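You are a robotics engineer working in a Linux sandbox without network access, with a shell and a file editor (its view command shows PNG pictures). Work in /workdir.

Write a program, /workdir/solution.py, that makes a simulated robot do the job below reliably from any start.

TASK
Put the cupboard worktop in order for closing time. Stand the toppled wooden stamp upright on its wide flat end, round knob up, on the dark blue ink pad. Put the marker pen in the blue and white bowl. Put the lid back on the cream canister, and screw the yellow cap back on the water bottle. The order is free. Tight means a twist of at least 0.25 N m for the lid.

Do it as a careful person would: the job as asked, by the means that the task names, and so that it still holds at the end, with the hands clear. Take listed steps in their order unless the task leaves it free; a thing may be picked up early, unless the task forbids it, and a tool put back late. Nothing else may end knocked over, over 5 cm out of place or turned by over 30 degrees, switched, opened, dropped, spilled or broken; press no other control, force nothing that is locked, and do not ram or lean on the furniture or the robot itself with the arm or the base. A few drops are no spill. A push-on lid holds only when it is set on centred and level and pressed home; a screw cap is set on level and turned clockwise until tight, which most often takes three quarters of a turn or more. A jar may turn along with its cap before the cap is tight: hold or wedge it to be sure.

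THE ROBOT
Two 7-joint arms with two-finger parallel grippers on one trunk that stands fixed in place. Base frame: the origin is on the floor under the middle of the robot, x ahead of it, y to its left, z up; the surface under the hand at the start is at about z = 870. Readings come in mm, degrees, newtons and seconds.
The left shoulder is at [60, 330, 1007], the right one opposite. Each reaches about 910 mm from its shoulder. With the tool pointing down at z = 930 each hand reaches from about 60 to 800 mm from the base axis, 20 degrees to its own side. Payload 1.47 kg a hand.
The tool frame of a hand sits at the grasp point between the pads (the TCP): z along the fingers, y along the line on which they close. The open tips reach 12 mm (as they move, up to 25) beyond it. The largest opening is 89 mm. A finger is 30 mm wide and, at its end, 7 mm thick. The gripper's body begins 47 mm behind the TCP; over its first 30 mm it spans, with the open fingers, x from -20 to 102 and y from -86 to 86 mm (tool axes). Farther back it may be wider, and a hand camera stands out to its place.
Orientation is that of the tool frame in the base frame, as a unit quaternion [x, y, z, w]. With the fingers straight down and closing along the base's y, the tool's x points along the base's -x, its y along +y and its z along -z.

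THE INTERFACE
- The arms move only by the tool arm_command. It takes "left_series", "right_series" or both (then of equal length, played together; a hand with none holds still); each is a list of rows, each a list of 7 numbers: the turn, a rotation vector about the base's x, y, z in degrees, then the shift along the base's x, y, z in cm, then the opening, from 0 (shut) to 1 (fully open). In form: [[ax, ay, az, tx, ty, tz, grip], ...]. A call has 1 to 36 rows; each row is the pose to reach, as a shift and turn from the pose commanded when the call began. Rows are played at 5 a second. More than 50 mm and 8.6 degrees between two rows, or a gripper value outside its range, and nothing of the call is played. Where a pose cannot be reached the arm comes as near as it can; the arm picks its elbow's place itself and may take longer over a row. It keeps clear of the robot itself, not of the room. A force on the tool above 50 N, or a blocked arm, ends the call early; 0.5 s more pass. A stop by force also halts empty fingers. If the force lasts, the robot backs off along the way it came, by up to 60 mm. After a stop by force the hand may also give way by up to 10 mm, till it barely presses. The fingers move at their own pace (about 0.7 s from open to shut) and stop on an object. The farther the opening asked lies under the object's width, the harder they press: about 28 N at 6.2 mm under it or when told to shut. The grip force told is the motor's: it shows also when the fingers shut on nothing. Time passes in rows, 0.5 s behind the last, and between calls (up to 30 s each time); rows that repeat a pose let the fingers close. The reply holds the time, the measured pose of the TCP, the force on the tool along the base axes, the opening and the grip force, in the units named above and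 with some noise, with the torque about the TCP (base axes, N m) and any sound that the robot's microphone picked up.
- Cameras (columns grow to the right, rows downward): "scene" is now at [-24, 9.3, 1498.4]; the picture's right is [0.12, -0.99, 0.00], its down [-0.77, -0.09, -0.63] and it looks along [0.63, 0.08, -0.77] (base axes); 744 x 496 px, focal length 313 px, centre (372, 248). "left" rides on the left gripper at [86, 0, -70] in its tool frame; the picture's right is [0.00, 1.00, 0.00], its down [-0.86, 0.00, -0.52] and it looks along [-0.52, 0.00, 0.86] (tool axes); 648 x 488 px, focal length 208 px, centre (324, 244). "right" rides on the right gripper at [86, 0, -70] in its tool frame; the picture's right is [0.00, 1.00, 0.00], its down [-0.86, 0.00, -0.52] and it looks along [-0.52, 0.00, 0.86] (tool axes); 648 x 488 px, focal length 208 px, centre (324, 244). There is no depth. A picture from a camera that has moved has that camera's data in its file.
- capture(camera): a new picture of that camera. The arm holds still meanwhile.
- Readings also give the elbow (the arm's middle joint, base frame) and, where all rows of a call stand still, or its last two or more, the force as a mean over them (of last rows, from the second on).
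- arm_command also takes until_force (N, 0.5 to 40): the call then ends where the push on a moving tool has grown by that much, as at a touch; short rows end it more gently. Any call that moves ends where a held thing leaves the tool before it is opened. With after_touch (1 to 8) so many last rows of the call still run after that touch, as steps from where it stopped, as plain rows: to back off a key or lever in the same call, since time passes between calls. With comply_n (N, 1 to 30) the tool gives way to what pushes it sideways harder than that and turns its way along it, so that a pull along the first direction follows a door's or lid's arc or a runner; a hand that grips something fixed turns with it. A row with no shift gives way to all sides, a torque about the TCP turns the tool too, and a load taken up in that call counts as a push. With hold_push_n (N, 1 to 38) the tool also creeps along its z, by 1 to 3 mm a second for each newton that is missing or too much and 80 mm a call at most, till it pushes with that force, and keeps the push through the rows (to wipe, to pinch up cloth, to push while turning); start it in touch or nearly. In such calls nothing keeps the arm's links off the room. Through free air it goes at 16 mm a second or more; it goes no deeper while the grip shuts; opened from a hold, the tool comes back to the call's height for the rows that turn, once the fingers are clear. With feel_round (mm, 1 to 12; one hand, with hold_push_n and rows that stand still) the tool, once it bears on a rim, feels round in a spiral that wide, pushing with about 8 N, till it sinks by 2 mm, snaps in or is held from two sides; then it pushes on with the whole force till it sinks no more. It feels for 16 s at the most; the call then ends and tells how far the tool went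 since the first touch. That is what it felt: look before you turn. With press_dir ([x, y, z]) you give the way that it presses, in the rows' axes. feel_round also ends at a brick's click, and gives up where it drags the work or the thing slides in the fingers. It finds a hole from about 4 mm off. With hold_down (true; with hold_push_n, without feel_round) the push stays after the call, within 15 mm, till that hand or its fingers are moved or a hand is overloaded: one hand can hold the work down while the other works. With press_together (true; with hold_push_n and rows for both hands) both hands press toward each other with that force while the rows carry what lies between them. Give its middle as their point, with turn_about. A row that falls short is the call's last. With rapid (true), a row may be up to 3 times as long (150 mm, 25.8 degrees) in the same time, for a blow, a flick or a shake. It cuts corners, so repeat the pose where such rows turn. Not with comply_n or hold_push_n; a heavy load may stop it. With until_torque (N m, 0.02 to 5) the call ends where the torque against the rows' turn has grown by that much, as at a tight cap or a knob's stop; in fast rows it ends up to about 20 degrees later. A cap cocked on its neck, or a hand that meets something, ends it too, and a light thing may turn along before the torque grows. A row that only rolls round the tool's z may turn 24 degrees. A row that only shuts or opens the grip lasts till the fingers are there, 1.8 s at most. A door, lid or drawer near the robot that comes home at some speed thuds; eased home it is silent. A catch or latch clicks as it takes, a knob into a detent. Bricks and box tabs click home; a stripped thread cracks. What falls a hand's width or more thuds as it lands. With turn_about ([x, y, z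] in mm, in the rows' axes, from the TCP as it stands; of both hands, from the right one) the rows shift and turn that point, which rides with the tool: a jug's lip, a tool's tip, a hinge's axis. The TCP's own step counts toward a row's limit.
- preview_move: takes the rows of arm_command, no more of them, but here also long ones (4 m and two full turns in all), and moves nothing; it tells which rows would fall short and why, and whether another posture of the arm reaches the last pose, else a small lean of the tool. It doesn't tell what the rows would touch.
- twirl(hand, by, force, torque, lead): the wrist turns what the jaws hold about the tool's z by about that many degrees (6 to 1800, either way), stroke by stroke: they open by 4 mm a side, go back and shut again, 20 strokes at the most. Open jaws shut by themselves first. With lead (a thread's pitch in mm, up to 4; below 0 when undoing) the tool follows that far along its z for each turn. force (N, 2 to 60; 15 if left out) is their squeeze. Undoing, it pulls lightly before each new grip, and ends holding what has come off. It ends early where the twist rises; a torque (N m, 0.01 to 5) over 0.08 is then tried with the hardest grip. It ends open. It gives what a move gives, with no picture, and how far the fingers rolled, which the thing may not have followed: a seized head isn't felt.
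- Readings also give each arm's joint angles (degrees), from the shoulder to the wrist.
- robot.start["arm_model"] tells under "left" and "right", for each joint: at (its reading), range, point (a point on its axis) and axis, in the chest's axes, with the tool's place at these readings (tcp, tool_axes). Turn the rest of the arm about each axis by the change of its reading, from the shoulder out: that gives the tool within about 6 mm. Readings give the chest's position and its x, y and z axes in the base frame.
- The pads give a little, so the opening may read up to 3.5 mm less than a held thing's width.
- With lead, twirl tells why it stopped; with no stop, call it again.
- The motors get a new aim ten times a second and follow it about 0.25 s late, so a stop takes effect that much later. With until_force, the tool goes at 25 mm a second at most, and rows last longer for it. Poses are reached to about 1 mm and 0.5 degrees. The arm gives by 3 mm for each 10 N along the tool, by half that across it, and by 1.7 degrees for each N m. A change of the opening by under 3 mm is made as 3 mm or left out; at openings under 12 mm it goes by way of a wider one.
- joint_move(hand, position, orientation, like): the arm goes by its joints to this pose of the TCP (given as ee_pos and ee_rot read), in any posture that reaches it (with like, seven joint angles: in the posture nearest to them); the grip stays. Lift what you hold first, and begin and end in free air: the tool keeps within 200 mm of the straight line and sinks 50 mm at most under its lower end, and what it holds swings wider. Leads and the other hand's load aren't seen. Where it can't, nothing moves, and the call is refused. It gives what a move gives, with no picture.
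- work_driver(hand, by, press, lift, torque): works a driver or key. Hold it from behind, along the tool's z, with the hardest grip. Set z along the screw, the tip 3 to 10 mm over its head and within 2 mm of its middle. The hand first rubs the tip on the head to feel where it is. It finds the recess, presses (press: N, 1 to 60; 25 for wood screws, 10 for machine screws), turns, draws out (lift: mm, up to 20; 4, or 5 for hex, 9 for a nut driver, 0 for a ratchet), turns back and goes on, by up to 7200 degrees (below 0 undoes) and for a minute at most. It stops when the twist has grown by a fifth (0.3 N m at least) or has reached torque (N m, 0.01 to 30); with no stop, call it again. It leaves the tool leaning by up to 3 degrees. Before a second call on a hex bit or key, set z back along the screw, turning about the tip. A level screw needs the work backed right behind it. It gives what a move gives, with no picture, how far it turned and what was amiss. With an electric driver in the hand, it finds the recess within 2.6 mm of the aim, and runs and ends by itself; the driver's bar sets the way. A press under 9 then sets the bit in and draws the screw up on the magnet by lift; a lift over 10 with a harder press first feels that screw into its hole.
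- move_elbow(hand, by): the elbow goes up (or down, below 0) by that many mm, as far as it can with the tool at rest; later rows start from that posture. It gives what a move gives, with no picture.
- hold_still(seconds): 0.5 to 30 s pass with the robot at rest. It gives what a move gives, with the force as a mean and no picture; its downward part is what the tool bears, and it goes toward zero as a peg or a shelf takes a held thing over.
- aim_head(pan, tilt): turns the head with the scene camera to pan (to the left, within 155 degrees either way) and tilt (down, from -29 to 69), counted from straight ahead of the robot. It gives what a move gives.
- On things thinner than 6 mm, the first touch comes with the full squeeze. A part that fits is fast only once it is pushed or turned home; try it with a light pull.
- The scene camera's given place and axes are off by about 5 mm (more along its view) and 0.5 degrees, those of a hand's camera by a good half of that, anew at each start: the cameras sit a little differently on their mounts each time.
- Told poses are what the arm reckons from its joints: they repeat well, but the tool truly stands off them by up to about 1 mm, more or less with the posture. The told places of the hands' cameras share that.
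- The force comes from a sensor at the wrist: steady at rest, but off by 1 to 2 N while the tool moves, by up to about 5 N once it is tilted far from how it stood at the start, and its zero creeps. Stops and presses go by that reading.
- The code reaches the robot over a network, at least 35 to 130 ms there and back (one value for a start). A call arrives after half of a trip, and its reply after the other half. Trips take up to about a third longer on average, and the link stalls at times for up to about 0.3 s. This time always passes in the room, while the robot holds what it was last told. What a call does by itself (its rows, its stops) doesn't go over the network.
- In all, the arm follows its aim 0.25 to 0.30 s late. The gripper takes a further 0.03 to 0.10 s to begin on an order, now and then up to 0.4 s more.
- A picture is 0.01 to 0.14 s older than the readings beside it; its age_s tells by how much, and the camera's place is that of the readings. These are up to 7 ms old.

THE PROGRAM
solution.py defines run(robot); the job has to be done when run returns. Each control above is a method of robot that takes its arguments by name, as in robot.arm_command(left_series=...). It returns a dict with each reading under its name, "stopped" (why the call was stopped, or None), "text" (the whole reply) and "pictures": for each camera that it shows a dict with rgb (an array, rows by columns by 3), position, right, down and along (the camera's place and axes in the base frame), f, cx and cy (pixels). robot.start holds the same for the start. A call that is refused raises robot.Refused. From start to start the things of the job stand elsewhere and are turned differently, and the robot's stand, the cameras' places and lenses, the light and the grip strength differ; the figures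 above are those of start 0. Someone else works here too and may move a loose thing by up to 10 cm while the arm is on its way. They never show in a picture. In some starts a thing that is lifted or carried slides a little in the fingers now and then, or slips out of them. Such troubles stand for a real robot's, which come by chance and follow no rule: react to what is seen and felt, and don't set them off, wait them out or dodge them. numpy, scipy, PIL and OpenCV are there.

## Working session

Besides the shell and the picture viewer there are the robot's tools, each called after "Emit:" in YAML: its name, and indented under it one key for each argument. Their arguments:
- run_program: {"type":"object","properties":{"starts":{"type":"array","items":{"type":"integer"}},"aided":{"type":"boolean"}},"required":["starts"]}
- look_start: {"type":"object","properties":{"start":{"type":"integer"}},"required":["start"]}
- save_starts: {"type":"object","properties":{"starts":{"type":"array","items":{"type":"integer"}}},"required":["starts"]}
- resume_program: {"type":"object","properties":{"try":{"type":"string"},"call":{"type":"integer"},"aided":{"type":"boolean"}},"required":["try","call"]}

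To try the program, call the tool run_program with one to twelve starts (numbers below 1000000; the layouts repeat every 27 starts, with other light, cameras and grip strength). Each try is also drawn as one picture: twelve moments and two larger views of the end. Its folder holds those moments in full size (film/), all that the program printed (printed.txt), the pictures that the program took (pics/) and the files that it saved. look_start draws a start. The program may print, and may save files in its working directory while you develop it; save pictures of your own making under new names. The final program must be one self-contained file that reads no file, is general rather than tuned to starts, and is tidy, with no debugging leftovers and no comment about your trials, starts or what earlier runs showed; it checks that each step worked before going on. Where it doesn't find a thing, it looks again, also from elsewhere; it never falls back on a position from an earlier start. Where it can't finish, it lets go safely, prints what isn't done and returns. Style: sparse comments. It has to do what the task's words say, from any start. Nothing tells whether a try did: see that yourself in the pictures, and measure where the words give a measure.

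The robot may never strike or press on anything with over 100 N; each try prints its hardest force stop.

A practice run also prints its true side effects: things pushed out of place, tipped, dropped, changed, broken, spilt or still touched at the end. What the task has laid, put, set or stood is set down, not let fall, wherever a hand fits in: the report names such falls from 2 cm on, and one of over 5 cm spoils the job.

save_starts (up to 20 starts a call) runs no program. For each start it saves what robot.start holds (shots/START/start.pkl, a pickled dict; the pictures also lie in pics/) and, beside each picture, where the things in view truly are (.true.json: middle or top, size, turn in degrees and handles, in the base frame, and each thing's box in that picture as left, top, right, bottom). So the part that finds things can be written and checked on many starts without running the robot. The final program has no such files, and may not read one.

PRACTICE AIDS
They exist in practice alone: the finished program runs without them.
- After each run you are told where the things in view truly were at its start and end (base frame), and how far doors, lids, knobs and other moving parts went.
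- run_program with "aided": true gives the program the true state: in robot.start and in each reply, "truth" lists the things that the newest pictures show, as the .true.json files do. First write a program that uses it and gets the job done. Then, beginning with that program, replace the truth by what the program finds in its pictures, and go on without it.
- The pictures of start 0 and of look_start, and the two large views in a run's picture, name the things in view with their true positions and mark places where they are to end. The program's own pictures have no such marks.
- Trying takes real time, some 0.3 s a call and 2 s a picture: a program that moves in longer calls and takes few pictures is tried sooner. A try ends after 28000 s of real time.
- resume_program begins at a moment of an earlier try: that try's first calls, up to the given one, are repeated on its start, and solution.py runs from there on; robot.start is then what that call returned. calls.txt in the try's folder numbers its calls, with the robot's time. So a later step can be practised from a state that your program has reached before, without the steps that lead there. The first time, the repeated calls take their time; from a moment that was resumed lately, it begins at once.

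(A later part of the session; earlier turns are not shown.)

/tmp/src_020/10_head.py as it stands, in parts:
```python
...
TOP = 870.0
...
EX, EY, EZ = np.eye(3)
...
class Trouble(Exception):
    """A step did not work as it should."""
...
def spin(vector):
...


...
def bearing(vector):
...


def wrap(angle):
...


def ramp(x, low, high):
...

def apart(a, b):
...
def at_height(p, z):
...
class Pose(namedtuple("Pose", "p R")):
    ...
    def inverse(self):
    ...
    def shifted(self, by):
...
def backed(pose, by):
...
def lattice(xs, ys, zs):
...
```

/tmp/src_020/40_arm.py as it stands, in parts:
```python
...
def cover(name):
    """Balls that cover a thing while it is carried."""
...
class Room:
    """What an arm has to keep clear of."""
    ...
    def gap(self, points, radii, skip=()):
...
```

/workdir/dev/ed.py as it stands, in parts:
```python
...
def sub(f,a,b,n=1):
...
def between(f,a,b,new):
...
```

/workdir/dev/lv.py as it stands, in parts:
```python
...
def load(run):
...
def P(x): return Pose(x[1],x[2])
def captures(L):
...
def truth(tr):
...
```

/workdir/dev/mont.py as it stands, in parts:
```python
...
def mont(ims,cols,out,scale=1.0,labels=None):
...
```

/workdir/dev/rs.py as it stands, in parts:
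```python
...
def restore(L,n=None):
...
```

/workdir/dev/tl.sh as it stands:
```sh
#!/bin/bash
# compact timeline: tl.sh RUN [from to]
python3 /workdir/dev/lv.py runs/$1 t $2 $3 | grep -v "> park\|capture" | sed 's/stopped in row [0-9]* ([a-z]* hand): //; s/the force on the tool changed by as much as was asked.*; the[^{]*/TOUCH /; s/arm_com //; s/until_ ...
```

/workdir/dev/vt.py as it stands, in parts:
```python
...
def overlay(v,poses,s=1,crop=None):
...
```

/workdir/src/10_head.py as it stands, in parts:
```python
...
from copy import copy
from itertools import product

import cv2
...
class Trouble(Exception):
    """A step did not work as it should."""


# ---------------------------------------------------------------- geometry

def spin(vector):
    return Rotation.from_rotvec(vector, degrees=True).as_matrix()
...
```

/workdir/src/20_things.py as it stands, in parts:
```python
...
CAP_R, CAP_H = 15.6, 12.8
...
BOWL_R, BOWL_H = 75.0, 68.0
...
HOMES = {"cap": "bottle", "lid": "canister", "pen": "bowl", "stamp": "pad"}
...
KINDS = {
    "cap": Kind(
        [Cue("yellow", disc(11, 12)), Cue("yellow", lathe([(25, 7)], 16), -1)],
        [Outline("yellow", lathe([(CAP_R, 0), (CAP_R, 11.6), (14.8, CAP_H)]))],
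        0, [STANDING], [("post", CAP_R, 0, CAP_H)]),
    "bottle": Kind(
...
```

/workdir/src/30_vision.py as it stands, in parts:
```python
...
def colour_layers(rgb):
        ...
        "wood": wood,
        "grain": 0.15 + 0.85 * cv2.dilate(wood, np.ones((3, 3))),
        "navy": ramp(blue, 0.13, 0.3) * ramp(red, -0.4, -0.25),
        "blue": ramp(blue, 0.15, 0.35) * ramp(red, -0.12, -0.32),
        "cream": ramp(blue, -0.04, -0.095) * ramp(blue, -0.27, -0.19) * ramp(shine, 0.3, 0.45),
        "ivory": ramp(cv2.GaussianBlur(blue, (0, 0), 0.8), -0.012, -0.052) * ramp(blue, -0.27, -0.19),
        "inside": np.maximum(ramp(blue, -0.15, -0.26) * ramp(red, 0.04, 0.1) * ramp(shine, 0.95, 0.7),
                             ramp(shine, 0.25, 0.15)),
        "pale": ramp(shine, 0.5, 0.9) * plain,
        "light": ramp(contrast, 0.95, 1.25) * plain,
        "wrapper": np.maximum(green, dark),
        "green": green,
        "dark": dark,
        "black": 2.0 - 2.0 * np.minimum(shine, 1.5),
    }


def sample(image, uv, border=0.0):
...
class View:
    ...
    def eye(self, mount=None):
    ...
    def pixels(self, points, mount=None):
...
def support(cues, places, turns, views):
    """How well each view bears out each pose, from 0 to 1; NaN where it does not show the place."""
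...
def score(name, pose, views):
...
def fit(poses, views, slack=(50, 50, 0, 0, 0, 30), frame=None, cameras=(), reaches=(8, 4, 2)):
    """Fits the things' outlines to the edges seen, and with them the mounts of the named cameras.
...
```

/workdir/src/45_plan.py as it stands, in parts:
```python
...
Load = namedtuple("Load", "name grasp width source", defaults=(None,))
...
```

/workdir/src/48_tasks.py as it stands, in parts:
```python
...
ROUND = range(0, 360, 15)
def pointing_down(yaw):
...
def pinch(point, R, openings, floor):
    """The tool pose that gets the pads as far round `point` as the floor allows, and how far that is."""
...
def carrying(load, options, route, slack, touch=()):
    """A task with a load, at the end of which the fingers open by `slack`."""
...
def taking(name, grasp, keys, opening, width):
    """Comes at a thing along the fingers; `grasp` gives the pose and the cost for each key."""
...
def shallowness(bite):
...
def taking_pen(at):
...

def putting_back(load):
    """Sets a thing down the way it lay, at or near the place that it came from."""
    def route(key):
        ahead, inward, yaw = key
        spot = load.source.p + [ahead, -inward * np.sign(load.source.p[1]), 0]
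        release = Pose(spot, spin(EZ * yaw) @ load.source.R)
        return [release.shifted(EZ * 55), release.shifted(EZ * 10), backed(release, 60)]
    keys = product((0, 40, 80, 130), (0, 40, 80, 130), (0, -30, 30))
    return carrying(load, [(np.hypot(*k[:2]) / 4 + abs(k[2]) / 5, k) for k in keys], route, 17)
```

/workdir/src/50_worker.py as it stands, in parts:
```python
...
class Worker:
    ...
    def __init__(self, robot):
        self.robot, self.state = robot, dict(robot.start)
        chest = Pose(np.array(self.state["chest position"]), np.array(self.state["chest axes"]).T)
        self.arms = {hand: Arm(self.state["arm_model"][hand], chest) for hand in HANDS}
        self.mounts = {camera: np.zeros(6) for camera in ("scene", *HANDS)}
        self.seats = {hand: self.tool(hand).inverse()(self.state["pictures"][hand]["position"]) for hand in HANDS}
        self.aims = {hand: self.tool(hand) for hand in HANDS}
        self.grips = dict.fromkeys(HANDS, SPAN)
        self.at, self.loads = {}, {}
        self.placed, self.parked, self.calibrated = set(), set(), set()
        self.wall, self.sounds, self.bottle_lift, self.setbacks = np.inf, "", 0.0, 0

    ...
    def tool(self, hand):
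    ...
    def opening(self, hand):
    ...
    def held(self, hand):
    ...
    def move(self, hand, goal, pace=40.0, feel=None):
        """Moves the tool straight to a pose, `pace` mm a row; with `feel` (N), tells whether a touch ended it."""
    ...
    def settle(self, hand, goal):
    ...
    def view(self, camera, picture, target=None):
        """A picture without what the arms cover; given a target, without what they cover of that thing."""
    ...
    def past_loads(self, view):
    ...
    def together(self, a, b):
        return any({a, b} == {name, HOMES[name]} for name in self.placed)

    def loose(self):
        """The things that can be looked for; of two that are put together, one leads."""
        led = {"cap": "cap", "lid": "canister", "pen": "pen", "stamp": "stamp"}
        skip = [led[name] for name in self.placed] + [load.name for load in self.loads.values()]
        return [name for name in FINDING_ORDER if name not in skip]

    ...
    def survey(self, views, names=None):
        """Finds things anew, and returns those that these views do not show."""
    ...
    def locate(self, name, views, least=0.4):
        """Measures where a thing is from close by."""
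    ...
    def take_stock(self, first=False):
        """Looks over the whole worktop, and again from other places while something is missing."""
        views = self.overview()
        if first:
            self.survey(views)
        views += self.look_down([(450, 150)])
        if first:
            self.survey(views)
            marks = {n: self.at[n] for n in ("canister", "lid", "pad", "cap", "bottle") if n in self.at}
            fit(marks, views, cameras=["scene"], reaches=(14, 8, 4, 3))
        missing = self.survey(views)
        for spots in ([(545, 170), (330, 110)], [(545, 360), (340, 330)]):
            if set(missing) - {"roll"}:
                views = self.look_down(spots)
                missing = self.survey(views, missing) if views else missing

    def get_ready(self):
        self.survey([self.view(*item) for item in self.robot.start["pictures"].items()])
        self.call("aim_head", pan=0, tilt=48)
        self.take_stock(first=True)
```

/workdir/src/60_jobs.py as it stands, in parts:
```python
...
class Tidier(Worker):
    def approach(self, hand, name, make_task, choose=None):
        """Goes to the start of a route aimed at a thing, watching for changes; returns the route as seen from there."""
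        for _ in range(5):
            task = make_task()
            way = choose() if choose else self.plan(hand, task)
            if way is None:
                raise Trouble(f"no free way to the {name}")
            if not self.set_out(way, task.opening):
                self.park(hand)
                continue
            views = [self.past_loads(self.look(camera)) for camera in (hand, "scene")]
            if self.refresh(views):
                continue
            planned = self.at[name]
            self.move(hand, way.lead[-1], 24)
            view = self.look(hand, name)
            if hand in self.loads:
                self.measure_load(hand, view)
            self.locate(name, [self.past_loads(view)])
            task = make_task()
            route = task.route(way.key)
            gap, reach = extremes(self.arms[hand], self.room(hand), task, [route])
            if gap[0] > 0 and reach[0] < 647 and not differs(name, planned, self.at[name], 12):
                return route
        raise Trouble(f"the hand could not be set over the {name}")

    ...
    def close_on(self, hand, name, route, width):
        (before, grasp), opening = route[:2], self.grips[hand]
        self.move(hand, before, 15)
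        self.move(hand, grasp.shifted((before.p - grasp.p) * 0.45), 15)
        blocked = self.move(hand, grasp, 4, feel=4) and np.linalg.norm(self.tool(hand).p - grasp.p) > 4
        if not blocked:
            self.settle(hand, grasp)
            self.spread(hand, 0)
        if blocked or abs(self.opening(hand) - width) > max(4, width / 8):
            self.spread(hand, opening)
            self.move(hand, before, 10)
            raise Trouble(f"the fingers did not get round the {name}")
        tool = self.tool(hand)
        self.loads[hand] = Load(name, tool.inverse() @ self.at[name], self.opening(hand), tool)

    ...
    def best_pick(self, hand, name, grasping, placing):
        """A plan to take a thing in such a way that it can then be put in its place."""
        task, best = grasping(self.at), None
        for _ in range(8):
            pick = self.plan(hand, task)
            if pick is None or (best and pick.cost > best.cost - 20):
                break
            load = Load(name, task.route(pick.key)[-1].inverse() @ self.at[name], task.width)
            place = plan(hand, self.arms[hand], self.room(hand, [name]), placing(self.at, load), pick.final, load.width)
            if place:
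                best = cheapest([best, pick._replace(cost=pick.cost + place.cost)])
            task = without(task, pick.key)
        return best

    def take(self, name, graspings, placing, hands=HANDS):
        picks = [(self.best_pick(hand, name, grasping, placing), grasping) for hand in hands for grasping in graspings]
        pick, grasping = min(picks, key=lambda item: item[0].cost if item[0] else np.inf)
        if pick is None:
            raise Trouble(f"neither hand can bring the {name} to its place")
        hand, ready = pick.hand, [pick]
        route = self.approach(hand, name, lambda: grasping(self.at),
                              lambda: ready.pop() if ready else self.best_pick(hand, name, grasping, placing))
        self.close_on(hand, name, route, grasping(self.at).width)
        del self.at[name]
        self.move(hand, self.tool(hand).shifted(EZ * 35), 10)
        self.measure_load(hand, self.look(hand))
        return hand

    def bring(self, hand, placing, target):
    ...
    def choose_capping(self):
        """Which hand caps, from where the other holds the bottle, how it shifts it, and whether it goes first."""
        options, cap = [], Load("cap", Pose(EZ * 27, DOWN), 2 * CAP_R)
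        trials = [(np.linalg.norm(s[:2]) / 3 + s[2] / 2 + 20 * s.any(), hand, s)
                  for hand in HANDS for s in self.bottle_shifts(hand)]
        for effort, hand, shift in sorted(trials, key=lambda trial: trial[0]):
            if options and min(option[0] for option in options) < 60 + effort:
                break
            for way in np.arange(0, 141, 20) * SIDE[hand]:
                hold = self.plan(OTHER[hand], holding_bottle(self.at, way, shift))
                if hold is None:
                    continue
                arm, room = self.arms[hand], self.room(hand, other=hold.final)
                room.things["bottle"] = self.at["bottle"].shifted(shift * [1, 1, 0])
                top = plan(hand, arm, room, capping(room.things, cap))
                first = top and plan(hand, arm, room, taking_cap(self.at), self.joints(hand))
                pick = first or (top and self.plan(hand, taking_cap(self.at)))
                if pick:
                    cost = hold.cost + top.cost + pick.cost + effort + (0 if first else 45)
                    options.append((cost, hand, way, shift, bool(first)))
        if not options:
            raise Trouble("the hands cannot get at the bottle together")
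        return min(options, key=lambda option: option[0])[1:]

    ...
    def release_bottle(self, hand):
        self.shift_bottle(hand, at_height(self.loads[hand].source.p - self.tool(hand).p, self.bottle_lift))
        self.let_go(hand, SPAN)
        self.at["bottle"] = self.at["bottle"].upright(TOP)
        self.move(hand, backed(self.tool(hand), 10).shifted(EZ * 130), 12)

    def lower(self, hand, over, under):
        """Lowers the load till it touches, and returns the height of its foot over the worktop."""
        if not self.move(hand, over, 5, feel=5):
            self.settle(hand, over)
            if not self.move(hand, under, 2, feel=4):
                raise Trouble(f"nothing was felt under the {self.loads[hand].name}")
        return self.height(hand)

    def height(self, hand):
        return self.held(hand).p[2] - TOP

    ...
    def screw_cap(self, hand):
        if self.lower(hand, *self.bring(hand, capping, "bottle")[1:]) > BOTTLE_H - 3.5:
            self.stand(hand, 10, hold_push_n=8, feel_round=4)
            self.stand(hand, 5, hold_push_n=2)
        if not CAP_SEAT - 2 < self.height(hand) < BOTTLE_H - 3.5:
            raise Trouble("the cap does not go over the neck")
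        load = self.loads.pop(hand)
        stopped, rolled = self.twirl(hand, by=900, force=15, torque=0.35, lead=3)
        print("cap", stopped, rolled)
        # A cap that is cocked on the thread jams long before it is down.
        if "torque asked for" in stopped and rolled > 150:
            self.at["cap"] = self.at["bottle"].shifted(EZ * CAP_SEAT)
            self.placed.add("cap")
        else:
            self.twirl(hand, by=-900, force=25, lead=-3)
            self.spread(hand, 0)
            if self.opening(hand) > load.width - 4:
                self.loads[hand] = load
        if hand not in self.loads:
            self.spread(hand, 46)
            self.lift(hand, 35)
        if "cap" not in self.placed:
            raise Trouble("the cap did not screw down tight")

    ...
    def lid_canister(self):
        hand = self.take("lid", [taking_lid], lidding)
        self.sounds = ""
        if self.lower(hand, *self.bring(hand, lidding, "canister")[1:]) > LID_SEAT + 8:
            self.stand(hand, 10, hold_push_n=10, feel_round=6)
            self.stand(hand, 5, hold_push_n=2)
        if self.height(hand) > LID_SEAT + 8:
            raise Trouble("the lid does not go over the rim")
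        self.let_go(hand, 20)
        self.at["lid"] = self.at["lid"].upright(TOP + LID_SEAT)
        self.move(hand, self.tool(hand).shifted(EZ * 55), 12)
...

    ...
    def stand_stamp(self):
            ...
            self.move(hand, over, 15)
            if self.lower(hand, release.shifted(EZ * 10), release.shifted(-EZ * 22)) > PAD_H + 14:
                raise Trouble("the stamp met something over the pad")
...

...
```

```bash
cd /workdir && python3 - <<'E'
import sys; sys.path.insert(0,'dev')
from rs import *
ims=[];tags=[]
for run in ('runs/021_start11','runs/021_start6'):
    L=load(run); n=0
    caps={c[0]:c for c in captures(L)}
    for i,e in enumerate(L):
        if e['kind']=='call': n+=1
        if e['kind']=='out' and e['fn']=='locate' and e['args'][0]=='bottle' and any(l[1]=='cap' for l in e['loads'].values()):
            k=max(c for c in caps if c<=n); w,ee=restore(L,k)
            cam,pic=next(iter(ee['pics'].items())); pic={**pic,'rgb':cv2.imdecode(pic['rgb'],1)}
            w.loads={h:Load(l[1],P(l[2]),l[3],None) for h,l in e['loads'].items()}
            v=w.past_loads(w.view(cam,pic,'bottle')); v.rgb=pic['rgb']
            p,q=fit({'bottle':w.at['bottle']},[v],(30,30,0,0,0,30)); print(run,k,q,score('bottle',p['bottle'],[v]),p['bottle'].p-w.at['bottle'].p,[support([c],p['bottle'].p[None],np.eye(3)[None],[v]).round(2).item() for c in KINDS['bottle'].cues])
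            uv=v.pixels(w.at['bottle'](EZ*200)).astype(int); sl=(slice(max(uv[1]-60,0),uv[1]+60),slice(uv[0]-80,uv[0]+80))
            o=overlay(v,{'bottle':p['bottle']})
            for im in (v.rgb,o,np.dstack([(v.layers['gold']*255*(0.3+0.7*v.free)).astype(np.uint8)]*3)):
                ims.append(cv2.resize(im[sl],(400,300),interpolation=cv2.INTER_NEAREST)); tags.append(f'{run[-3:]} {k}')
mont(ims,3,'/tmp/m.png',0.8,tags)
E
```

```text
runs/021_start11 46 {'bottle': np.float64(0.3488372093023256)} (0.4969410445249546, True) [0.1 0.1 0. ] [0.36, 1.0, 0.7, 0.97]
runs/021_start11 106 {'bottle': np.float64(0.2558139534883721)} (0.4786364620666831, True) [ 0.3 -0.6  0. ] [0.42, 1.0, 0.68, 0.82]
runs/021_start11 258 {'bottle': np.float64(0.5348837209302325)} (0.6075540292863757, True) [-0.6  1.   0. ] [0.56, 1.0, 0.66, 1.0]
runs/021_start6 49 {'bottle': np.float64(0.2619047619047619)} (0.3833518420072277, True) [-0.6  1.3  0. ] [0.25, 1.0, 0.65, 0.88]
runs/021_start6 110 {'bottle': np.float64(0.2619047619047619)} (0.41726305324070745, True) [0.4 0.6 0. ] [0.31, 1.0, 0.69, 0.82]
runs/021_start6 265 {'bottle': np.float64(0.5581395348837209)} (0.6439275272476147, True) [-0.5  0.8  0. ] [0.62, 1.0, 0.67, 1.0]
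```

View /tmp/m.png

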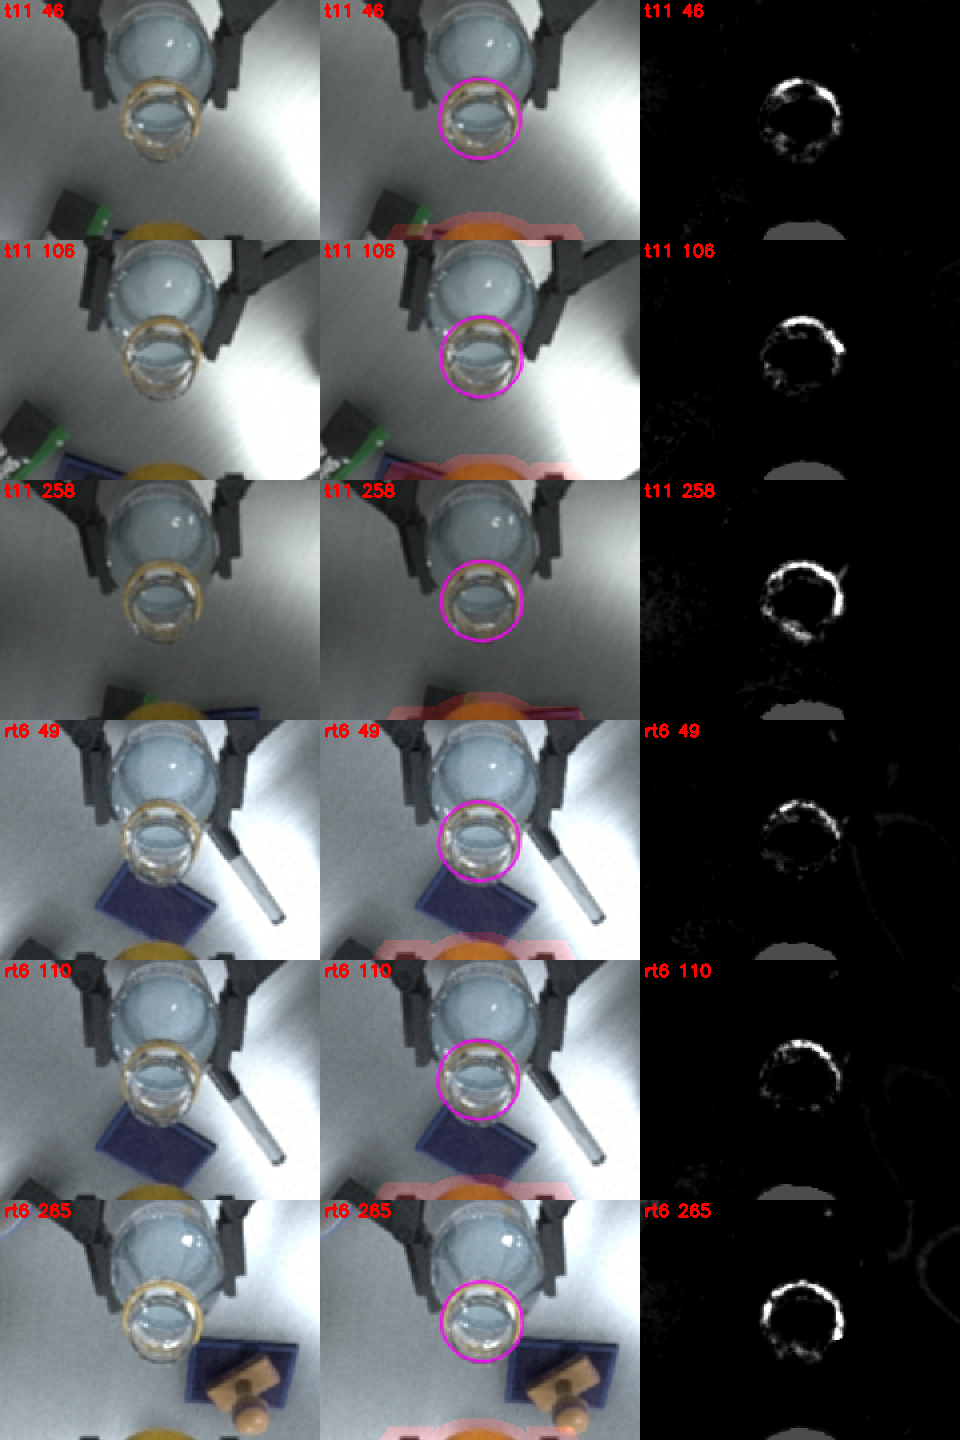

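```bash
cd /workdir && dev/tl.sh 021_start13 | sed -n '/> lid_canister/,/> put_pen_away/p' | cut -c1-170 | grep -v "1270\.\|122[45]\.\|1269\." | head -120; cat runs/021_start13/printed.txt
```

```text
   > lid_canister
   > take lid
   > approach right lid
 71 t 162.5 r [618.7 -213.4 987.8] F[-0.5 -0.5 0.2] op46.1   
      located lid [ 619.2 -211.7  892. ] err [-0.8  2.3  0. ]
   > close_on right lid 20.5
 73 t 163.7 r [618.8 -212.1 987.9] F[-0.5 -0.2 0.4] op46.1   
 74 t 165.1 r [619.3 -211.8 952.5] F[-0.5 -0.1 0.2] op46.1   
 75 t 167.5 r [619.3 -212.0 923.1] F[-0.5 -0.3 0.2] op46.1 uf=4  
 76 t 168.9 r [619.4 -211.9 923.3] F[-0.6 -0.3 0.2] op20.9   
 77 t 170.5 r [619.2 -212.1 958.5] F[-0.2 -0.1 -0.4] op20.9   
      load [ 0.2  0.5 53.5] [155.4 -89.7  -0.2] lid [ 619.  -212.3  927. ] err [-1.   1.7 -0. ] lean 0.5 0
   > approach right canister
 79 t 173.0 r [619.2 -211.8 1100.3] F[-0.5 -0.2 -0.4] op20.9   
 80 t 175.4 r [430.4 -326.6 1100.7] F[-0.3 0.2 -0.3] op20.9   
      load [ 0.7  0.4 53.7] [155.3 -89.7  -0.6] lid [ 430.3 -326.8 1069. ] err [-0.7  1.2 -0. ] lean 0.1 1
      located canister [ 446.2 -385.2  937.5] err [-0.8  1.8  0.5]
 84 t 179.4 r [446.8 -385.1 1071.0] F[-0.3 -0.1 -0.4] op20.9 uf=5  
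 85 t 183.2 r [446.6 -385.5 1045.0] F[0.3 0.0 3.3] op20.9 uf=4  
      TROUBLE lid_canister nothing was felt under the lid
   > recover
 86 t 185.6 r [445.8 -385.2 1082.8] F[-0.3 -0.2 -0.4] op20.9 uf=12  
 87 t 187.8 r [446.4 -385.0 1237.8] F[-0.3 -0.2 -0.1] op20.9   
 88 t 189.4 r [459.9 -369.6 1238.1] F[-0.5 -0.1 -0.4] op20.9   
   > put_back right
 92 t 191.9 r [502.2 -235.8 1235.8] F[-0.5 -0.1 -0.1] op20.9   
 93 t 194.9 r [619.3 -211.8 976.1] F[-0.4 -0.1 -0.3] op20.9   
 94 t 196.7 r [619.1 -211.3 930.3] F[-0.3 -0.2 -0.3] op20.9   
 95 t 198.6 r [619.8 -211.1 924.8] F[-0.1 -0.1 1.3] op20.9 uf=4 TOUCH 
 96 t 199.8 r [619.6 -211.1 924.4] F[-0.3 -0.2 0.5] op38.3   
 97 t 201.8 r [618.7 -211.9 984.5] F[-0.2 -0.2 0.2] op38.3   
   > take_stock
   > lid_canister
   > take lid
   > approach right lid
116 t 236.9 r [617.8 -212.7 987.1] F[-0.1 -0.2 0.1] op46.1   
      located lid [ 619.5 -210.9  892. ] err [-0.5  2.1  0. ]
   > close_on right lid 20.5
118 t 238.1 r [618.9 -211.8 987.5] F[-0.4 -0.2 0.4] op46.1   
119 t 239.5 r [618.3 -211.4 951.9] F[-0.2 -0.1 0.2] op46.1   
120 t 241.9 r [618.9 -211.4 922.7] F[-0.3 -0.4 0.3] op46.1 uf=4  
121 t 242.9 r [619.9 -211.4 923.3] F[-0.2 -0.3 0.1] op46.1   
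122 t 244.3 r [619.6 -211.5 923.7] F[-0.2 -0.1 0.2] op20.9   
123 t 245.9 r [619.5 -211.4 959.0] F[-0.5 -0.2 -0.4] op20.9   
      load [-0.8  0.1 53.7] [165.9 -69.    0.7] lid [ 619.1 -210.9  927.3] err [-0.9  2.1 -0.7] lean 0.5 0
   > approach right canister
125 t 248.4 r [619.7 -210.4 1100.9] F[-0.3 -0.1 -0.4] op20.9   
126 t 251.2 r [404.1 -342.7 1100.3] F[-0.4 -0.3 -0.3] op20.9   
      load [-1.   0.3 53.7] [165.9 -69.    1.2] lid [ 403.9 -342.2 1068.6] err [-0.1  1.8 -1.4] lean 0.2 0
      located canister [ 446.5 -385.2  937.5] err [-0.5  1.8  0.5]
130 t 255.2 r [446.6 -385.8 1070.8] F[-0.4 -0.3 -0.2] op20.9 uf=5  
131 t 259.0 r [446.9 -385.9 1044.5] F[0.0 -0.4 2.9] op20.9 uf=4  
      TROUBLE lid_canister nothing was felt under the lid
   > recover
132 t 261.4 r [446.8 -385.8 1082.8] F[-0.3 -0.3 -0.6] op20.9 uf=12  
133 t 263.7 r [447.0 -385.7 1238.6] F[-0.3 0.0 -0.5] op20.3   
134 t 264.7 r [459.3 -369.5 1238.2] F[-0.1 -0.3 -0.8] op20.3   
   > put_back right
138 t 267.4 r [501.7 -236.4 1236.6] F[-0.2 -0.4 -0.3] op20.9   
139 t 270.4 r [619.7 -211.7 976.7] F[-0.3 -0.4 -0.3] op20.9   
140 t 272.2 r [619.1 -211.4 932.0] F[-0.3 -0.2 -0.4] op20.9   
141 t 273.5 r [620.1 -211.1 931.2] F[-0.1 0.0 1.1] op20.9 uf=4 TOUCH 
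142 t 274.7 r [619.3 -211.1 931.5] F[-0.3 -0.1 0.3] op38.3   
143 t 276.9 r [618.5 -211.4 991.6] F[-0.2 -0.2 0.3] op38.3   
   > take_stock
   > put_pen_away
   > lid_canister
   > take lid
   > approach right lid
218 t 416.0 r [620.5 -209.6 987.3] F[-0.3 -0.3 0.2] op45.5   
      located lid [ 621.3 -208.6  892. ] err [0.3 2.4 0. ]
   > close_on right lid 20.5
220 t 417.1 r [621.3 -208.9 987.5] F[-0.3 -0.3 0.1] op45.5   
221 t 418.5 r [620.6 -209.4 951.8] F[-0.1 -0.5 0.3] op45.5   
222 t 420.9 r [621.2 -209.0 922.3] F[-0.4 -0.2 0.3] op45.5 uf=4  
223 t 422.4 r [621.2 -209.0 922.5] F[-0.4 -0.2 0.2] op20.3   
224 t 424.0 r [621.6 -209.3 956.7] F[-0.3 -0.4 -0.5] op20.3   
      load [ 0.   0.2 52.8] [ 142.4 -109.4    0.1] lid [ 621.6 -209.2  925.9] err [-0.4  1.8 -0.1] lean 0.3 0
   > approach right canister
226 t 426.5 r [620.9 -209.7 1099.4] F[-0.4 -0.3 -0.5] op20.9   
227 t 428.9 r [431.5 -327.2 1099.4] F[0.2 -0.4 -0.3] op20.9   
      load [-0.8  2.5 53.5] [-142.5  109.4   -7.5] lid [ 430.5 -328.1 1067.8] err [ 0.5  0.9 -0.2] lean 4.8 5
      located canister [ 447.  -385.   937.5] err [-0.   2.   0.5]
231 t 432.8 r [445.8 -383.6 1070.3] F[-0.2 -0.6 -0.1] op20.9 uf=5  
232 t 433.8 r [446.4 -381.8 1070.4] F[-0.3 -0.6 -0.3] op20.9   
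233 t 437.4 r [446.2 -381.8 1047.4] F[-0.5 -0.9 1.1] op20.9 uf=4 TOUCH 
234 t 438.6 r [446.1 -381.3 1047.2] F[-0.2 -0.8 0.4] op40.3   
235 t 440.5 r [446.0 -381.4 1101.8] F[-0.2 -0.7 0.4] op40.3   
      located lid [ 446.9 -384.9 1014. ] err [-0.1  1.1  0. ]
237 t 442.0 r [446.0 -381.4 1101.8] F[-0.3 -0.7 0.4] op0.0   
238 t 443.4 r [446.8 -384.9 1074.1] F[-0.2 -0.4 0.2] op0.0   
239 t 446.1 r [447.1 -384.6 1060.4] F[-0.4 -0.3 0.9] op0.0 uf=4 TOUCH 
240 t 449.1 r [448.0 -384.8 1059.3] F[-5.7 0.3 22.9] op0.0 hold_push_n=22  {'heard': 'snap'}
241 t 451.1 r [445.6 -384.3 1086.4] F[-0.2 -0.2 0.2] op0.0   
242 t 452.3 r [447.4 -385.6 1100.4] F[-0.3 -0.4 0.3] op0.0   
244 t 455.7 r [419.6 -421.1 1271.0] F[-0.6 1.4 -0.6] op88.7   
cap the twist at the wrist rose to the torque asked for 244.0
Trouble: nothing was felt under the lid.
Trouble: nothing was felt under the lid.
pen 84
stamp [140.86870258 -49.10095286  16.        ] 89.99999999999999
stamp [-0.22851602 -0.58847072 13.        ] 1.7075472925031877e-06
lid 121.0 ['snap']
```

```bash
cd /workdir && cat > dev/pb.py <<'E'
"""pen-in-bowl pictures of all runs"""
import sys; sys.path.insert(0,'/workdir/dev')
from rs import *
def cases():
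    for run in sorted(glob.glob('/workdir/runs/0*')):
        if not os.path.exists(run+'/log.pkl') or int(run.split('/')[-1][:3])<19: continue
        L=load(run); n=0; caps=[c[0] for c in captures(L)]
        for i,e in enumerate(L):
            if e['kind']=='call': n+=1
            if e['kind']=='out' and e['fn']=='put_pen_away' and not (L[i-1]['kind']=='trouble' and 'not in the bowl' not in L[i-1]['text']):
                k=max(c for c in caps if c<=n); w,ee=restore(L,k)
                cam,pic=next(iter(ee['pics'].items())); pic={**pic,'rgb':cv2.imdecode(pic['rgb'],1)}
                v=w.view(cam,pic); v.rgb=pic['rgb']; yield run[-11:],w,v,truth(ee['reply'].get('truth'))
import os
if __name__=='__main__':
  ims=[];tags=[]
  for run,w,v,T in cases():
    hollow = lattice(np.arange(-64, 65, 2), np.arange(-64, 65, 2), [BOWL_H - 8])
    hollow = v.pixels(w.at["bowl"](hollow[np.hypot(*hollow.T[:2]) < 64]))
    black = 4 * np.sum(sample(v.layers["dark"] * v.free, hollow) > 0.8)
    uv=v.pixels(w.at['bowl'](EZ*60)).astype(int); im=v.rgb.copy(); im[v.free<0.5]=im[v.free<0.5]*[1,0.6,0.6]
    for p in hollow[::9].astype(int):
        if 0<=p[0]<648 and 0<=p[1]<488: im[p[1],p[0]]=(0,255,0)
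    im=cv2.copyMakeBorder(im,200,200,200,200,cv2.BORDER_CONSTANT); ims.append(im[uv[1]+200-130:uv[1]+200+130,uv[0]+200-150:uv[0]+200+150]); tags.append(f'{run} {black}')
  mont(ims,5,'/tmp/m.png',0.9,tags)
E
python3 dev/pb.py
```

```text
Traceback (most recent call last):
  File "/workdir/dev/pb.py", line 17, in <module>
    for run,w,v,T in cases():
                     ~~~~~^^
  File "/workdir/dev/pb.py", line 7, in cases
    L=load(run); n=0; caps=[c[0] for c in captures(L)]
  File "/workdir/dev/lv.py", line 4, in load
    if not run.startswith('runs'): run=glob.glob(f'/workdir/runs/{int(run):03d}_*')[0]
                                                                  ~~~^^^^^
ValueError: invalid literal for int() with base 10: '/workdir/runs/019_start0'
```

View /tmp/m.png

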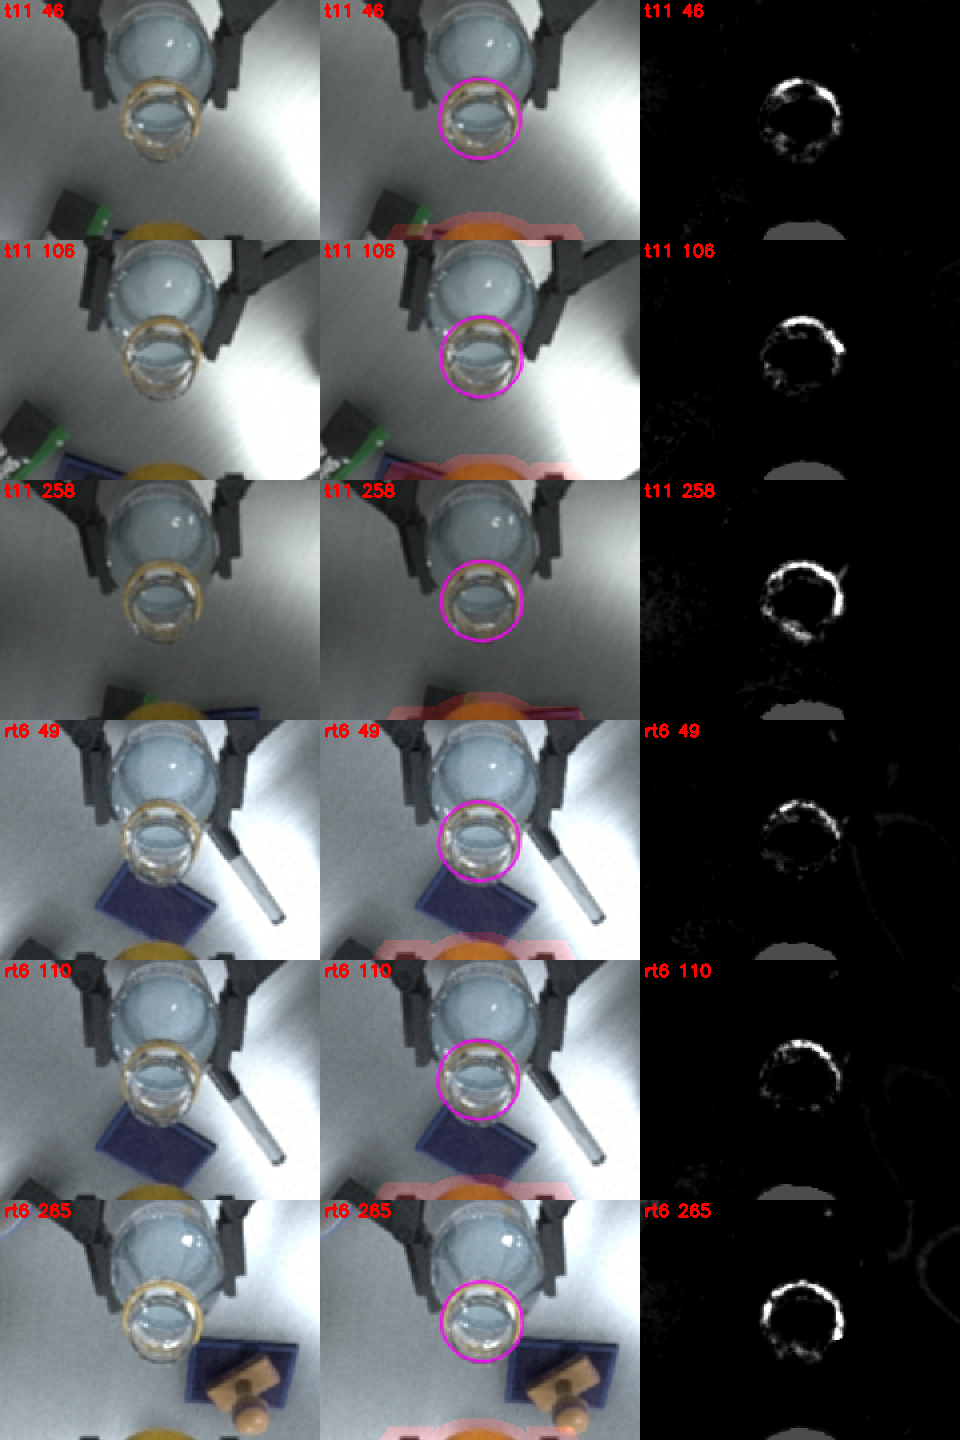

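```bash
cd /workdir && sed -i "s#glob.glob('/workdir/runs/0\*')#glob.glob('runs/0*')#" dev/pb.py && python3 dev/pb.py
```

```text
(no output)
```

View /tmp/m.png

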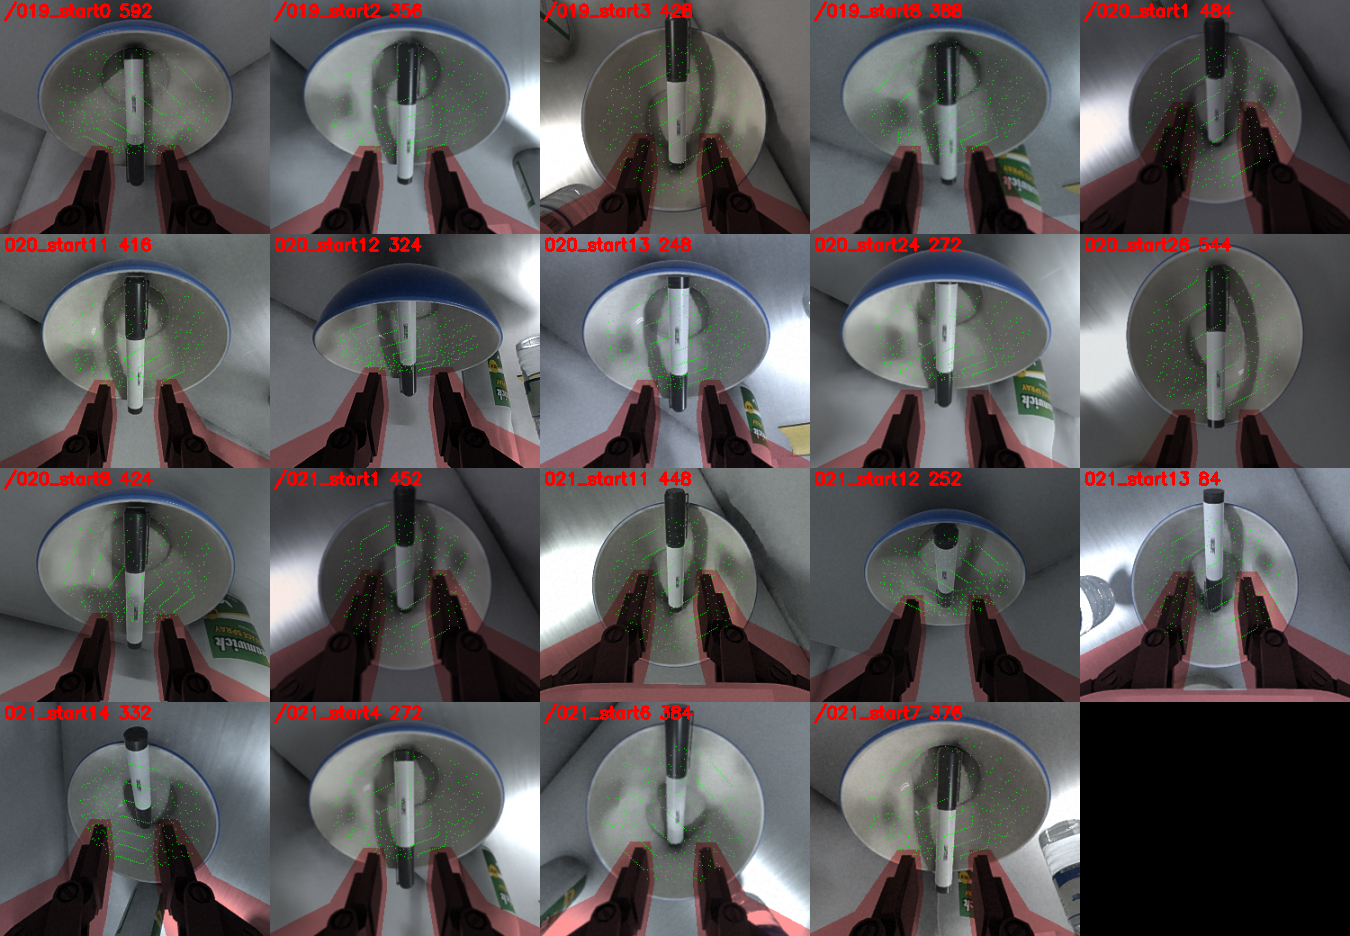

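```bash
cd /workdir && for r in 020_start11 020_start13 015_start3; do echo == $r; dev/tl.sh $r | grep -B4 -A1 "left the tool" | cut -c1-170; done; python3 - <<'E'
import sys; sys.path.insert(0,'dev')
from rs import *
for run in ('runs/020_start11','runs/020_start13','runs/015_start3','runs/021_start12'):
    L=load(run); n=0; last={}
    print(run)
    for e in L:
        if e['kind']=='call':
            n+=1
            for k,t in truth(e['reply'].get('truth')).items():
                if k in('cap','pen','stamp','lid') and t['centre'][2]<900 and (k not in last or np.linalg.norm(np.array(t['centre'])-last[k])>6):
                    last[k]=np.array(t['centre']); print('  ',n,k,t['centre'],t.get('tilt'),t.get('yaw'))
E
```

```text
== 020_start11
 34 t  71.5 l [349.5 -16.8 961.7] F[0.1 -0.2 -0.2] op53.9   
 35 t  72.9 l [349.8 -15.9 926.7] F[0.1 0.1 0.0] op53.9   
 36 t  75.3 l [349.2 -16.3 896.5] F[0.0 -0.1 -0.1] op53.9 uf=4  
 37 t  76.5 l [349.3 -16.4 896.6] F[-0.1 -0.1 -0.3] op31.6   
 38 t  77.7 l [349.0 -16.0 931.5] F[-0.2 0.0 -0.2] op0.0  the held thing left the tool; the commanded pose is now the  
      TROUBLE take the cap slipped out of the fingers
--
157 t 278.2 r [350.7 -158.2 927.3] F[0.0 0.1 -0.1] op35.7   
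158 t 280.5 r [350.7 -158.4 897.3] F[-0.2 0.1 0.0] op35.7 uf=4  
159 t 281.5 r [350.7 -158.4 897.4] F[-0.7 0.2 -0.4] op35.7   
160 t 282.7 r [350.8 -157.1 897.4] F[-0.6 0.4 -0.2] op16.5   
161 t 284.2 r [350.8 -156.8 932.6] F[-0.2 0.1 -0.2] op0.0  the held thing left the tool; the commanded pose is now the 
      TROUBLE take the pen slipped out of the fingers
--
264 t 444.3 joint_m r [419.9 -420.3 1270.1] F[0.0 0.0 -0.8] op88.7   
265 t 445.1 r [419.9 -420.1 1270.2] F[0.2 -0.1 -0.5] op88.7   
   > put_back left
269 t 449.6 l [349.1 -15.4 1241.0] F[-0.2 0.2 -0.2] op31.3   
270 t 452.5 l [349.7 -16.0 952.8] F[-0.1 0.1 0.0] op0.0  the held thing left the tool; the commanded pose is now the 
      TROUBLE put_back the cap slipped out of the fingers
== 020_start13
      TROUBLE stand_stamp the stamp met something over the pad
   > recover
253 t 557.4 r [404.5 63.4 951.4] F[-1.9 2.9 -2.6] op62.9   
254 t 560.8 r [404.9 63.7 1239.8] F[-1.9 2.8 -2.7] op62.9   
255 t 563.1 r [434.1 -166.8 1240.2] F[-1.6 3.4 -1.8] op0.3  the held thing left the tool; the commanded pose is now the {'heard': 'thud thud thud'}
      TROUBLE park the stamp slipped out of the fingers
== 015_start3
239 t 440.5 r [397.3 213.1 938.8] F[0.6 -0.2 1.3] op30.4   
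      load [44.9 -0.1 47.3] [-90.6 -91.9  50.9] stamp [421.7 216.6 922.6] err [1.7 0.6 2.6] lean 92.8 89
   > approach right pad
241 t 442.3 r [396.6 212.7 985.5] F[0.6 0.0 1.2] op30.4   
242 t 444.1 r [384.1 134.1 985.9] F[1.2 0.2 0.8] op0.0  the held thing left the tool; the commanded pose is now the 
      TROUBLE approach the stamp slipped out of the fingers
runs/020_start11
   1 stamp [398.0, 257.0, 886.0] 89 142.0
   1 pen [350.0, -159.0, 879.0] 0 -65.0
   1 cap [350.0, -17.0, 876.0] 0 90.0
   14 lid [570.0, -217.0, 892.0] 0 90.0
   100 cap [350.0, -17.0, 887.0] 0 94.0
   101 cap [350.0, -17.0, 877.0] 0 94.0
   270 cap [345.0, -2.0, 876.0] 0 95.0
   327 cap [345.0, -3.0, 894.0] 1 104.0
   328 cap [345.0, -3.0, 881.0] 1 104.0
   411 cap [345.0, -4.0, 887.0] 0 104.0
   412 cap [345.0, -4.0, 877.0] 0 104.0
runs/020_start13
   1 stamp [419.0, 215.0, 886.0] 89 100.0
   1 pen [452.0, -168.0, 879.0] 0 93.0
   1 cap [400.0, -14.0, 876.0] 0 90.0
   14 lid [620.0, -214.0, 892.0] 0 90.0
   77 cap [399.0, -13.0, 887.0] 1 64.0
   78 cap [399.0, -13.0, 877.0] 1 64.0
   255 stamp [154.0, -169.0, 752.0] 75 -168.0
   256 stamp [234.0, -232.0, 17.0] 93 72.0
runs/015_start3
   1 stamp [419.0, 215.0, 886.0] 89 100.0
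   1 pen [610.0, -132.0, 879.0] 0 38.0
   1 cap [400.0, -202.0, 876.0] 0 90.0
   4 lid [620.0, -402.0, 892.0] 0 90.0
   155 pen [660.0, -156.0, 878.0] 35 38.0
runs/021_start12
   1 stamp [419.0, 315.0, 886.0] 89 100.0
   1 pen [405.0, -7.0, 879.0] 0 -168.0
   1 cap [400.0, 77.0, 876.0] 0 90.0
   1 lid [620.0, -123.0, 892.0] 0 90.0
   138 stamp [573.0, 205.0, 889.0] 101 99.0
```

```bash
cd /workdir && cp -r src /tmp/src_021 && cat dev/ed.py dev/build.sh dev/pp.sh && python3 - <<'E'
import sys; sys.path.insert(0,'/workdir/dev')
from ed import *
sub(H,"from itertools import product\n","from functools import partial\nfrom itertools import combinations_with_replacement, product\n")
sub(H,'''    """A step did not work as it should."""
''','''    """A step did not work as it should."""


class NoWay(Trouble):
    """A thing cannot be brought to its place from where it lies."""
''')
sub(V,'''        "pale": ramp(shine, 0.5, 0.9) * plain,\n''','')
s=open(K).read(); i=s.index("def putting_back(load):")
s=s[:i]+'''def seizing(at, name):
    """Any hold at all that gets a thing out of a corner."""
    if name == "pen":
        return taking_pen(at)
    height, depth, width = {"cap": (8, 6, 2 * CAP_R), "lid": (38, 10, 20.5), "stamp": (59, 13, 31)}[name]
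    point = at[name](EZ * height)

    def grasp(yaw, tilt, flip):
        R = spin(EZ * (bearing(at[name].R[:, 2]) + yaw)) @ spin(EY * tilt) @ pointing_down(flip)
        pose, bite = pinch(point, R, (width + 17, width), point[2] - depth)
        return pose, abs(tilt) / 5 + shallowness(bite + 1)
    yaws = ROUND[:12] if at[name].lean < 30 else (0, -18, 18, -36, 36)
    return taking(name, grasp, product(yaws, range(-45, 46, 15), (0, 180)), width + 17, width)


def laying_out(at, load, spots):
    """Sets a thing down the way it lay, at the clearest of some spots; the stamp with its knob toward the robot."""
    lay = load.source
    middle = lay.inverse()(lay(cover(load.name)[:, :3].mean(0)))

    def route(key):
        spot, yaw = key
        R = spin(EZ * yaw) @ lay.R
        release = Pose(at_height(spots[spot] - R @ middle, lay.p[2]), R) @ load.grasp.inverse()
        return [release.shifted(EZ * 55), release.shifted(EZ * 10), backed(release, 60)]

    def awkward(yaw):
        return abs(wrap(bearing(lay.R[:, 2]) + yaw - 180)) / 4 if lay.lean > 30 else 0
    room = Room({name: pose for name, pose in at.items() if name != load.name})
    clear = room.gap(spots[:, None] + [EZ * 5, EZ * 60], 0).min(1)
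    costs = np.maximum(130 - clear, 0) / 2 + [apart(spot, (450, 0)) / 15 + apart(spot, lay.p) / 30 for spot in spots]
    keys = product(np.argsort(costs)[:12], ROUND[::2])
    return carrying(load, [(costs[spot] + awkward(yaw), (spot, yaw)) for spot, yaw in keys], route, 17)
'''
s=s.replace("    middle = lay.inverse()(lay(cover(load.name)[:, :3].mean(0)))\n","    middle = cover(load.name)[:, :3].mean(0)\n").replace("    lay = load.source\n    middle = cover(load.name)[:, :3].mean(0)\n","    lay, middle = load.source, cover(load.name)[:, :3].mean(0)\n")
open(K,'w').write(s)

sub(W,"        self.at, self.loads = {}, {}\n","        self.at, self.loads, self.spots = {}, {}, None\n")
sub(W,'''        return any({a, b} == {name, HOMES[name]} for name in self.placed)''','''        return any({a, b} == {name, HOMES[name]} for name in self.placed - {"stamp"})''')
sub(W,'''        led = {"cap": "cap", "lid": "canister", "pen": "pen", "stamp": "stamp"}
        skip = [led[name] for name in self.placed] + [load.name for load in self.loads.values()]''','''        led = {"cap": "cap", "lid": "canister", "pen": "pen"}
        skip = [led.get(name) for name in self.placed] + [load.name for load in self.loads.values()]''')
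sub(W,'''                missing = self.survey(views, missing) if views else missing
''','''                missing = self.survey(views, missing) if views else missing
        if self.spots is None and self.at:
            # The worktop's edges are not known, but what lies between two things on it is on it too.
            pairs = combinations_with_replacement([at_height(pose.p, TOP) for pose in self.at.values()], 2)
            self.spots = np.mean(list(pairs), 1)
''')
sub(J,'''            self.locate(name, [self.past_loads(view)])
''','''            held = any(load.name == name for load in self.loads.values())
            self.locate(name, [self.past_loads(view)], 0.12 if held else 0.4)
''')
sub(J,'''        tool = self.tool(hand)
        self.loads[hand] = Load(name, tool.inverse() @ self.at[name], self.opening(hand), tool)''','''        self.loads[hand] = Load(name, self.tool(hand).inverse() @ self.at[name], self.opening(hand), self.at[name])''')
sub(J,"@ self.at[name], task.width)","@ self.at[name], task.width, self.at[name])")
sub(J,'raise Trouble(f"neither hand can bring','raise NoWay(f"neither hand can bring')
sub(J,'raise Trouble("the hands cannot get at the bottle together")','raise NoWay("the hands cannot get at the cap and the bottle together")')
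sub(J,"self.loads[hand].source.p - self.tool(hand).p","self.loads[hand].source.p - self.held(hand).p")
between(J,"    def lower(self","    def height(",'''    def lower(self, hand, over):
        """Lowers the load by way of a pose till it touches, and returns the height of its foot over the worktop."""
        if not self.move(hand, over, 5, feel=5):
            self.settle(hand, over)
            if not self.move(hand, over.shifted(-EZ * 40), 2, feel=4):
                raise Trouble(f"nothing was felt under the {self.loads[hand].name}")
        return self.height(hand)

''')
sub(J,'self.lower(hand, *self.bring(hand, capping, "bottle")[1:])','self.lower(hand, self.bring(hand, capping, "bottle")[1])')
sub(J,'self.lower(hand, *self.bring(hand, lidding, "canister")[1:])','self.lower(hand, self.bring(hand, lidding, "canister")[1])')
sub(J,'self.lower(hand, release.shifted(EZ * 10), release.shifted(-EZ * 22))','self.lower(hand, release.shifted(EZ * 10))')
E
sed -n '/def put_pen_away/,$p' src/60_jobs.py | head -5
```

```text
H,T,V,A,PL,K,W,J=['/workdir/src/'+x+'.py' for x in('10_head','20_things','30_vision','40_arm','45_plan','48_tasks','50_worker','60_jobs')]
def sub(f,a,b,n=1):
    s=open(f).read(); assert s.count(a)>=1,(f,a); open(f,'w').write(s.replace(a,b) if n==0 else s.replace(a,b,n))
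def between(f,a,b,new):
    s=open(f).read(); i=s.index(a); j=len(s) if b is None else s.index(b,i); open(f,'w').write(s[:i]+new+s[j:])
#!/bin/bash
# usage: build.sh [extra files...]
cd /workdir
python3 - "$@" <<'P'
import glob,sys
parts=[open(f).read().strip('\n') for f in sorted(glob.glob('src/*.py'))]
open('solution.py','w').write('\n\n\n'.join(parts)+'\n'+''.join(open(f).read() for f in sys.argv[1:]))
P
python3 -c "import ast;ast.parse(open('/workdir/solution.py').read())" && wc -l solution.py
#!/bin/bash
export OMP_NUM_THREADS=1 OPENBLAS_NUM_THREADS=1; cd /workdir
(python3 dev/pt.py $1 $(seq 0 13) > /tmp/a.txt 2>&1 &  python3 dev/pt.py $1 $(seq 14 26) > /tmp/b.txt 2>&1; wait); cat /tmp/a.txt /tmp/b.txt
    def put_pen_away(self):
        hand = self.take("pen", [taking_pen], dropping_off_pen)
        over, release, away = self.bring(hand, dropping_off_pen, "bowl")
        self.move(hand, over, 15)
        if self.move(hand, release, 3, feel=3) and self.tool(hand).p[2] > release.p[2] + 12:
```

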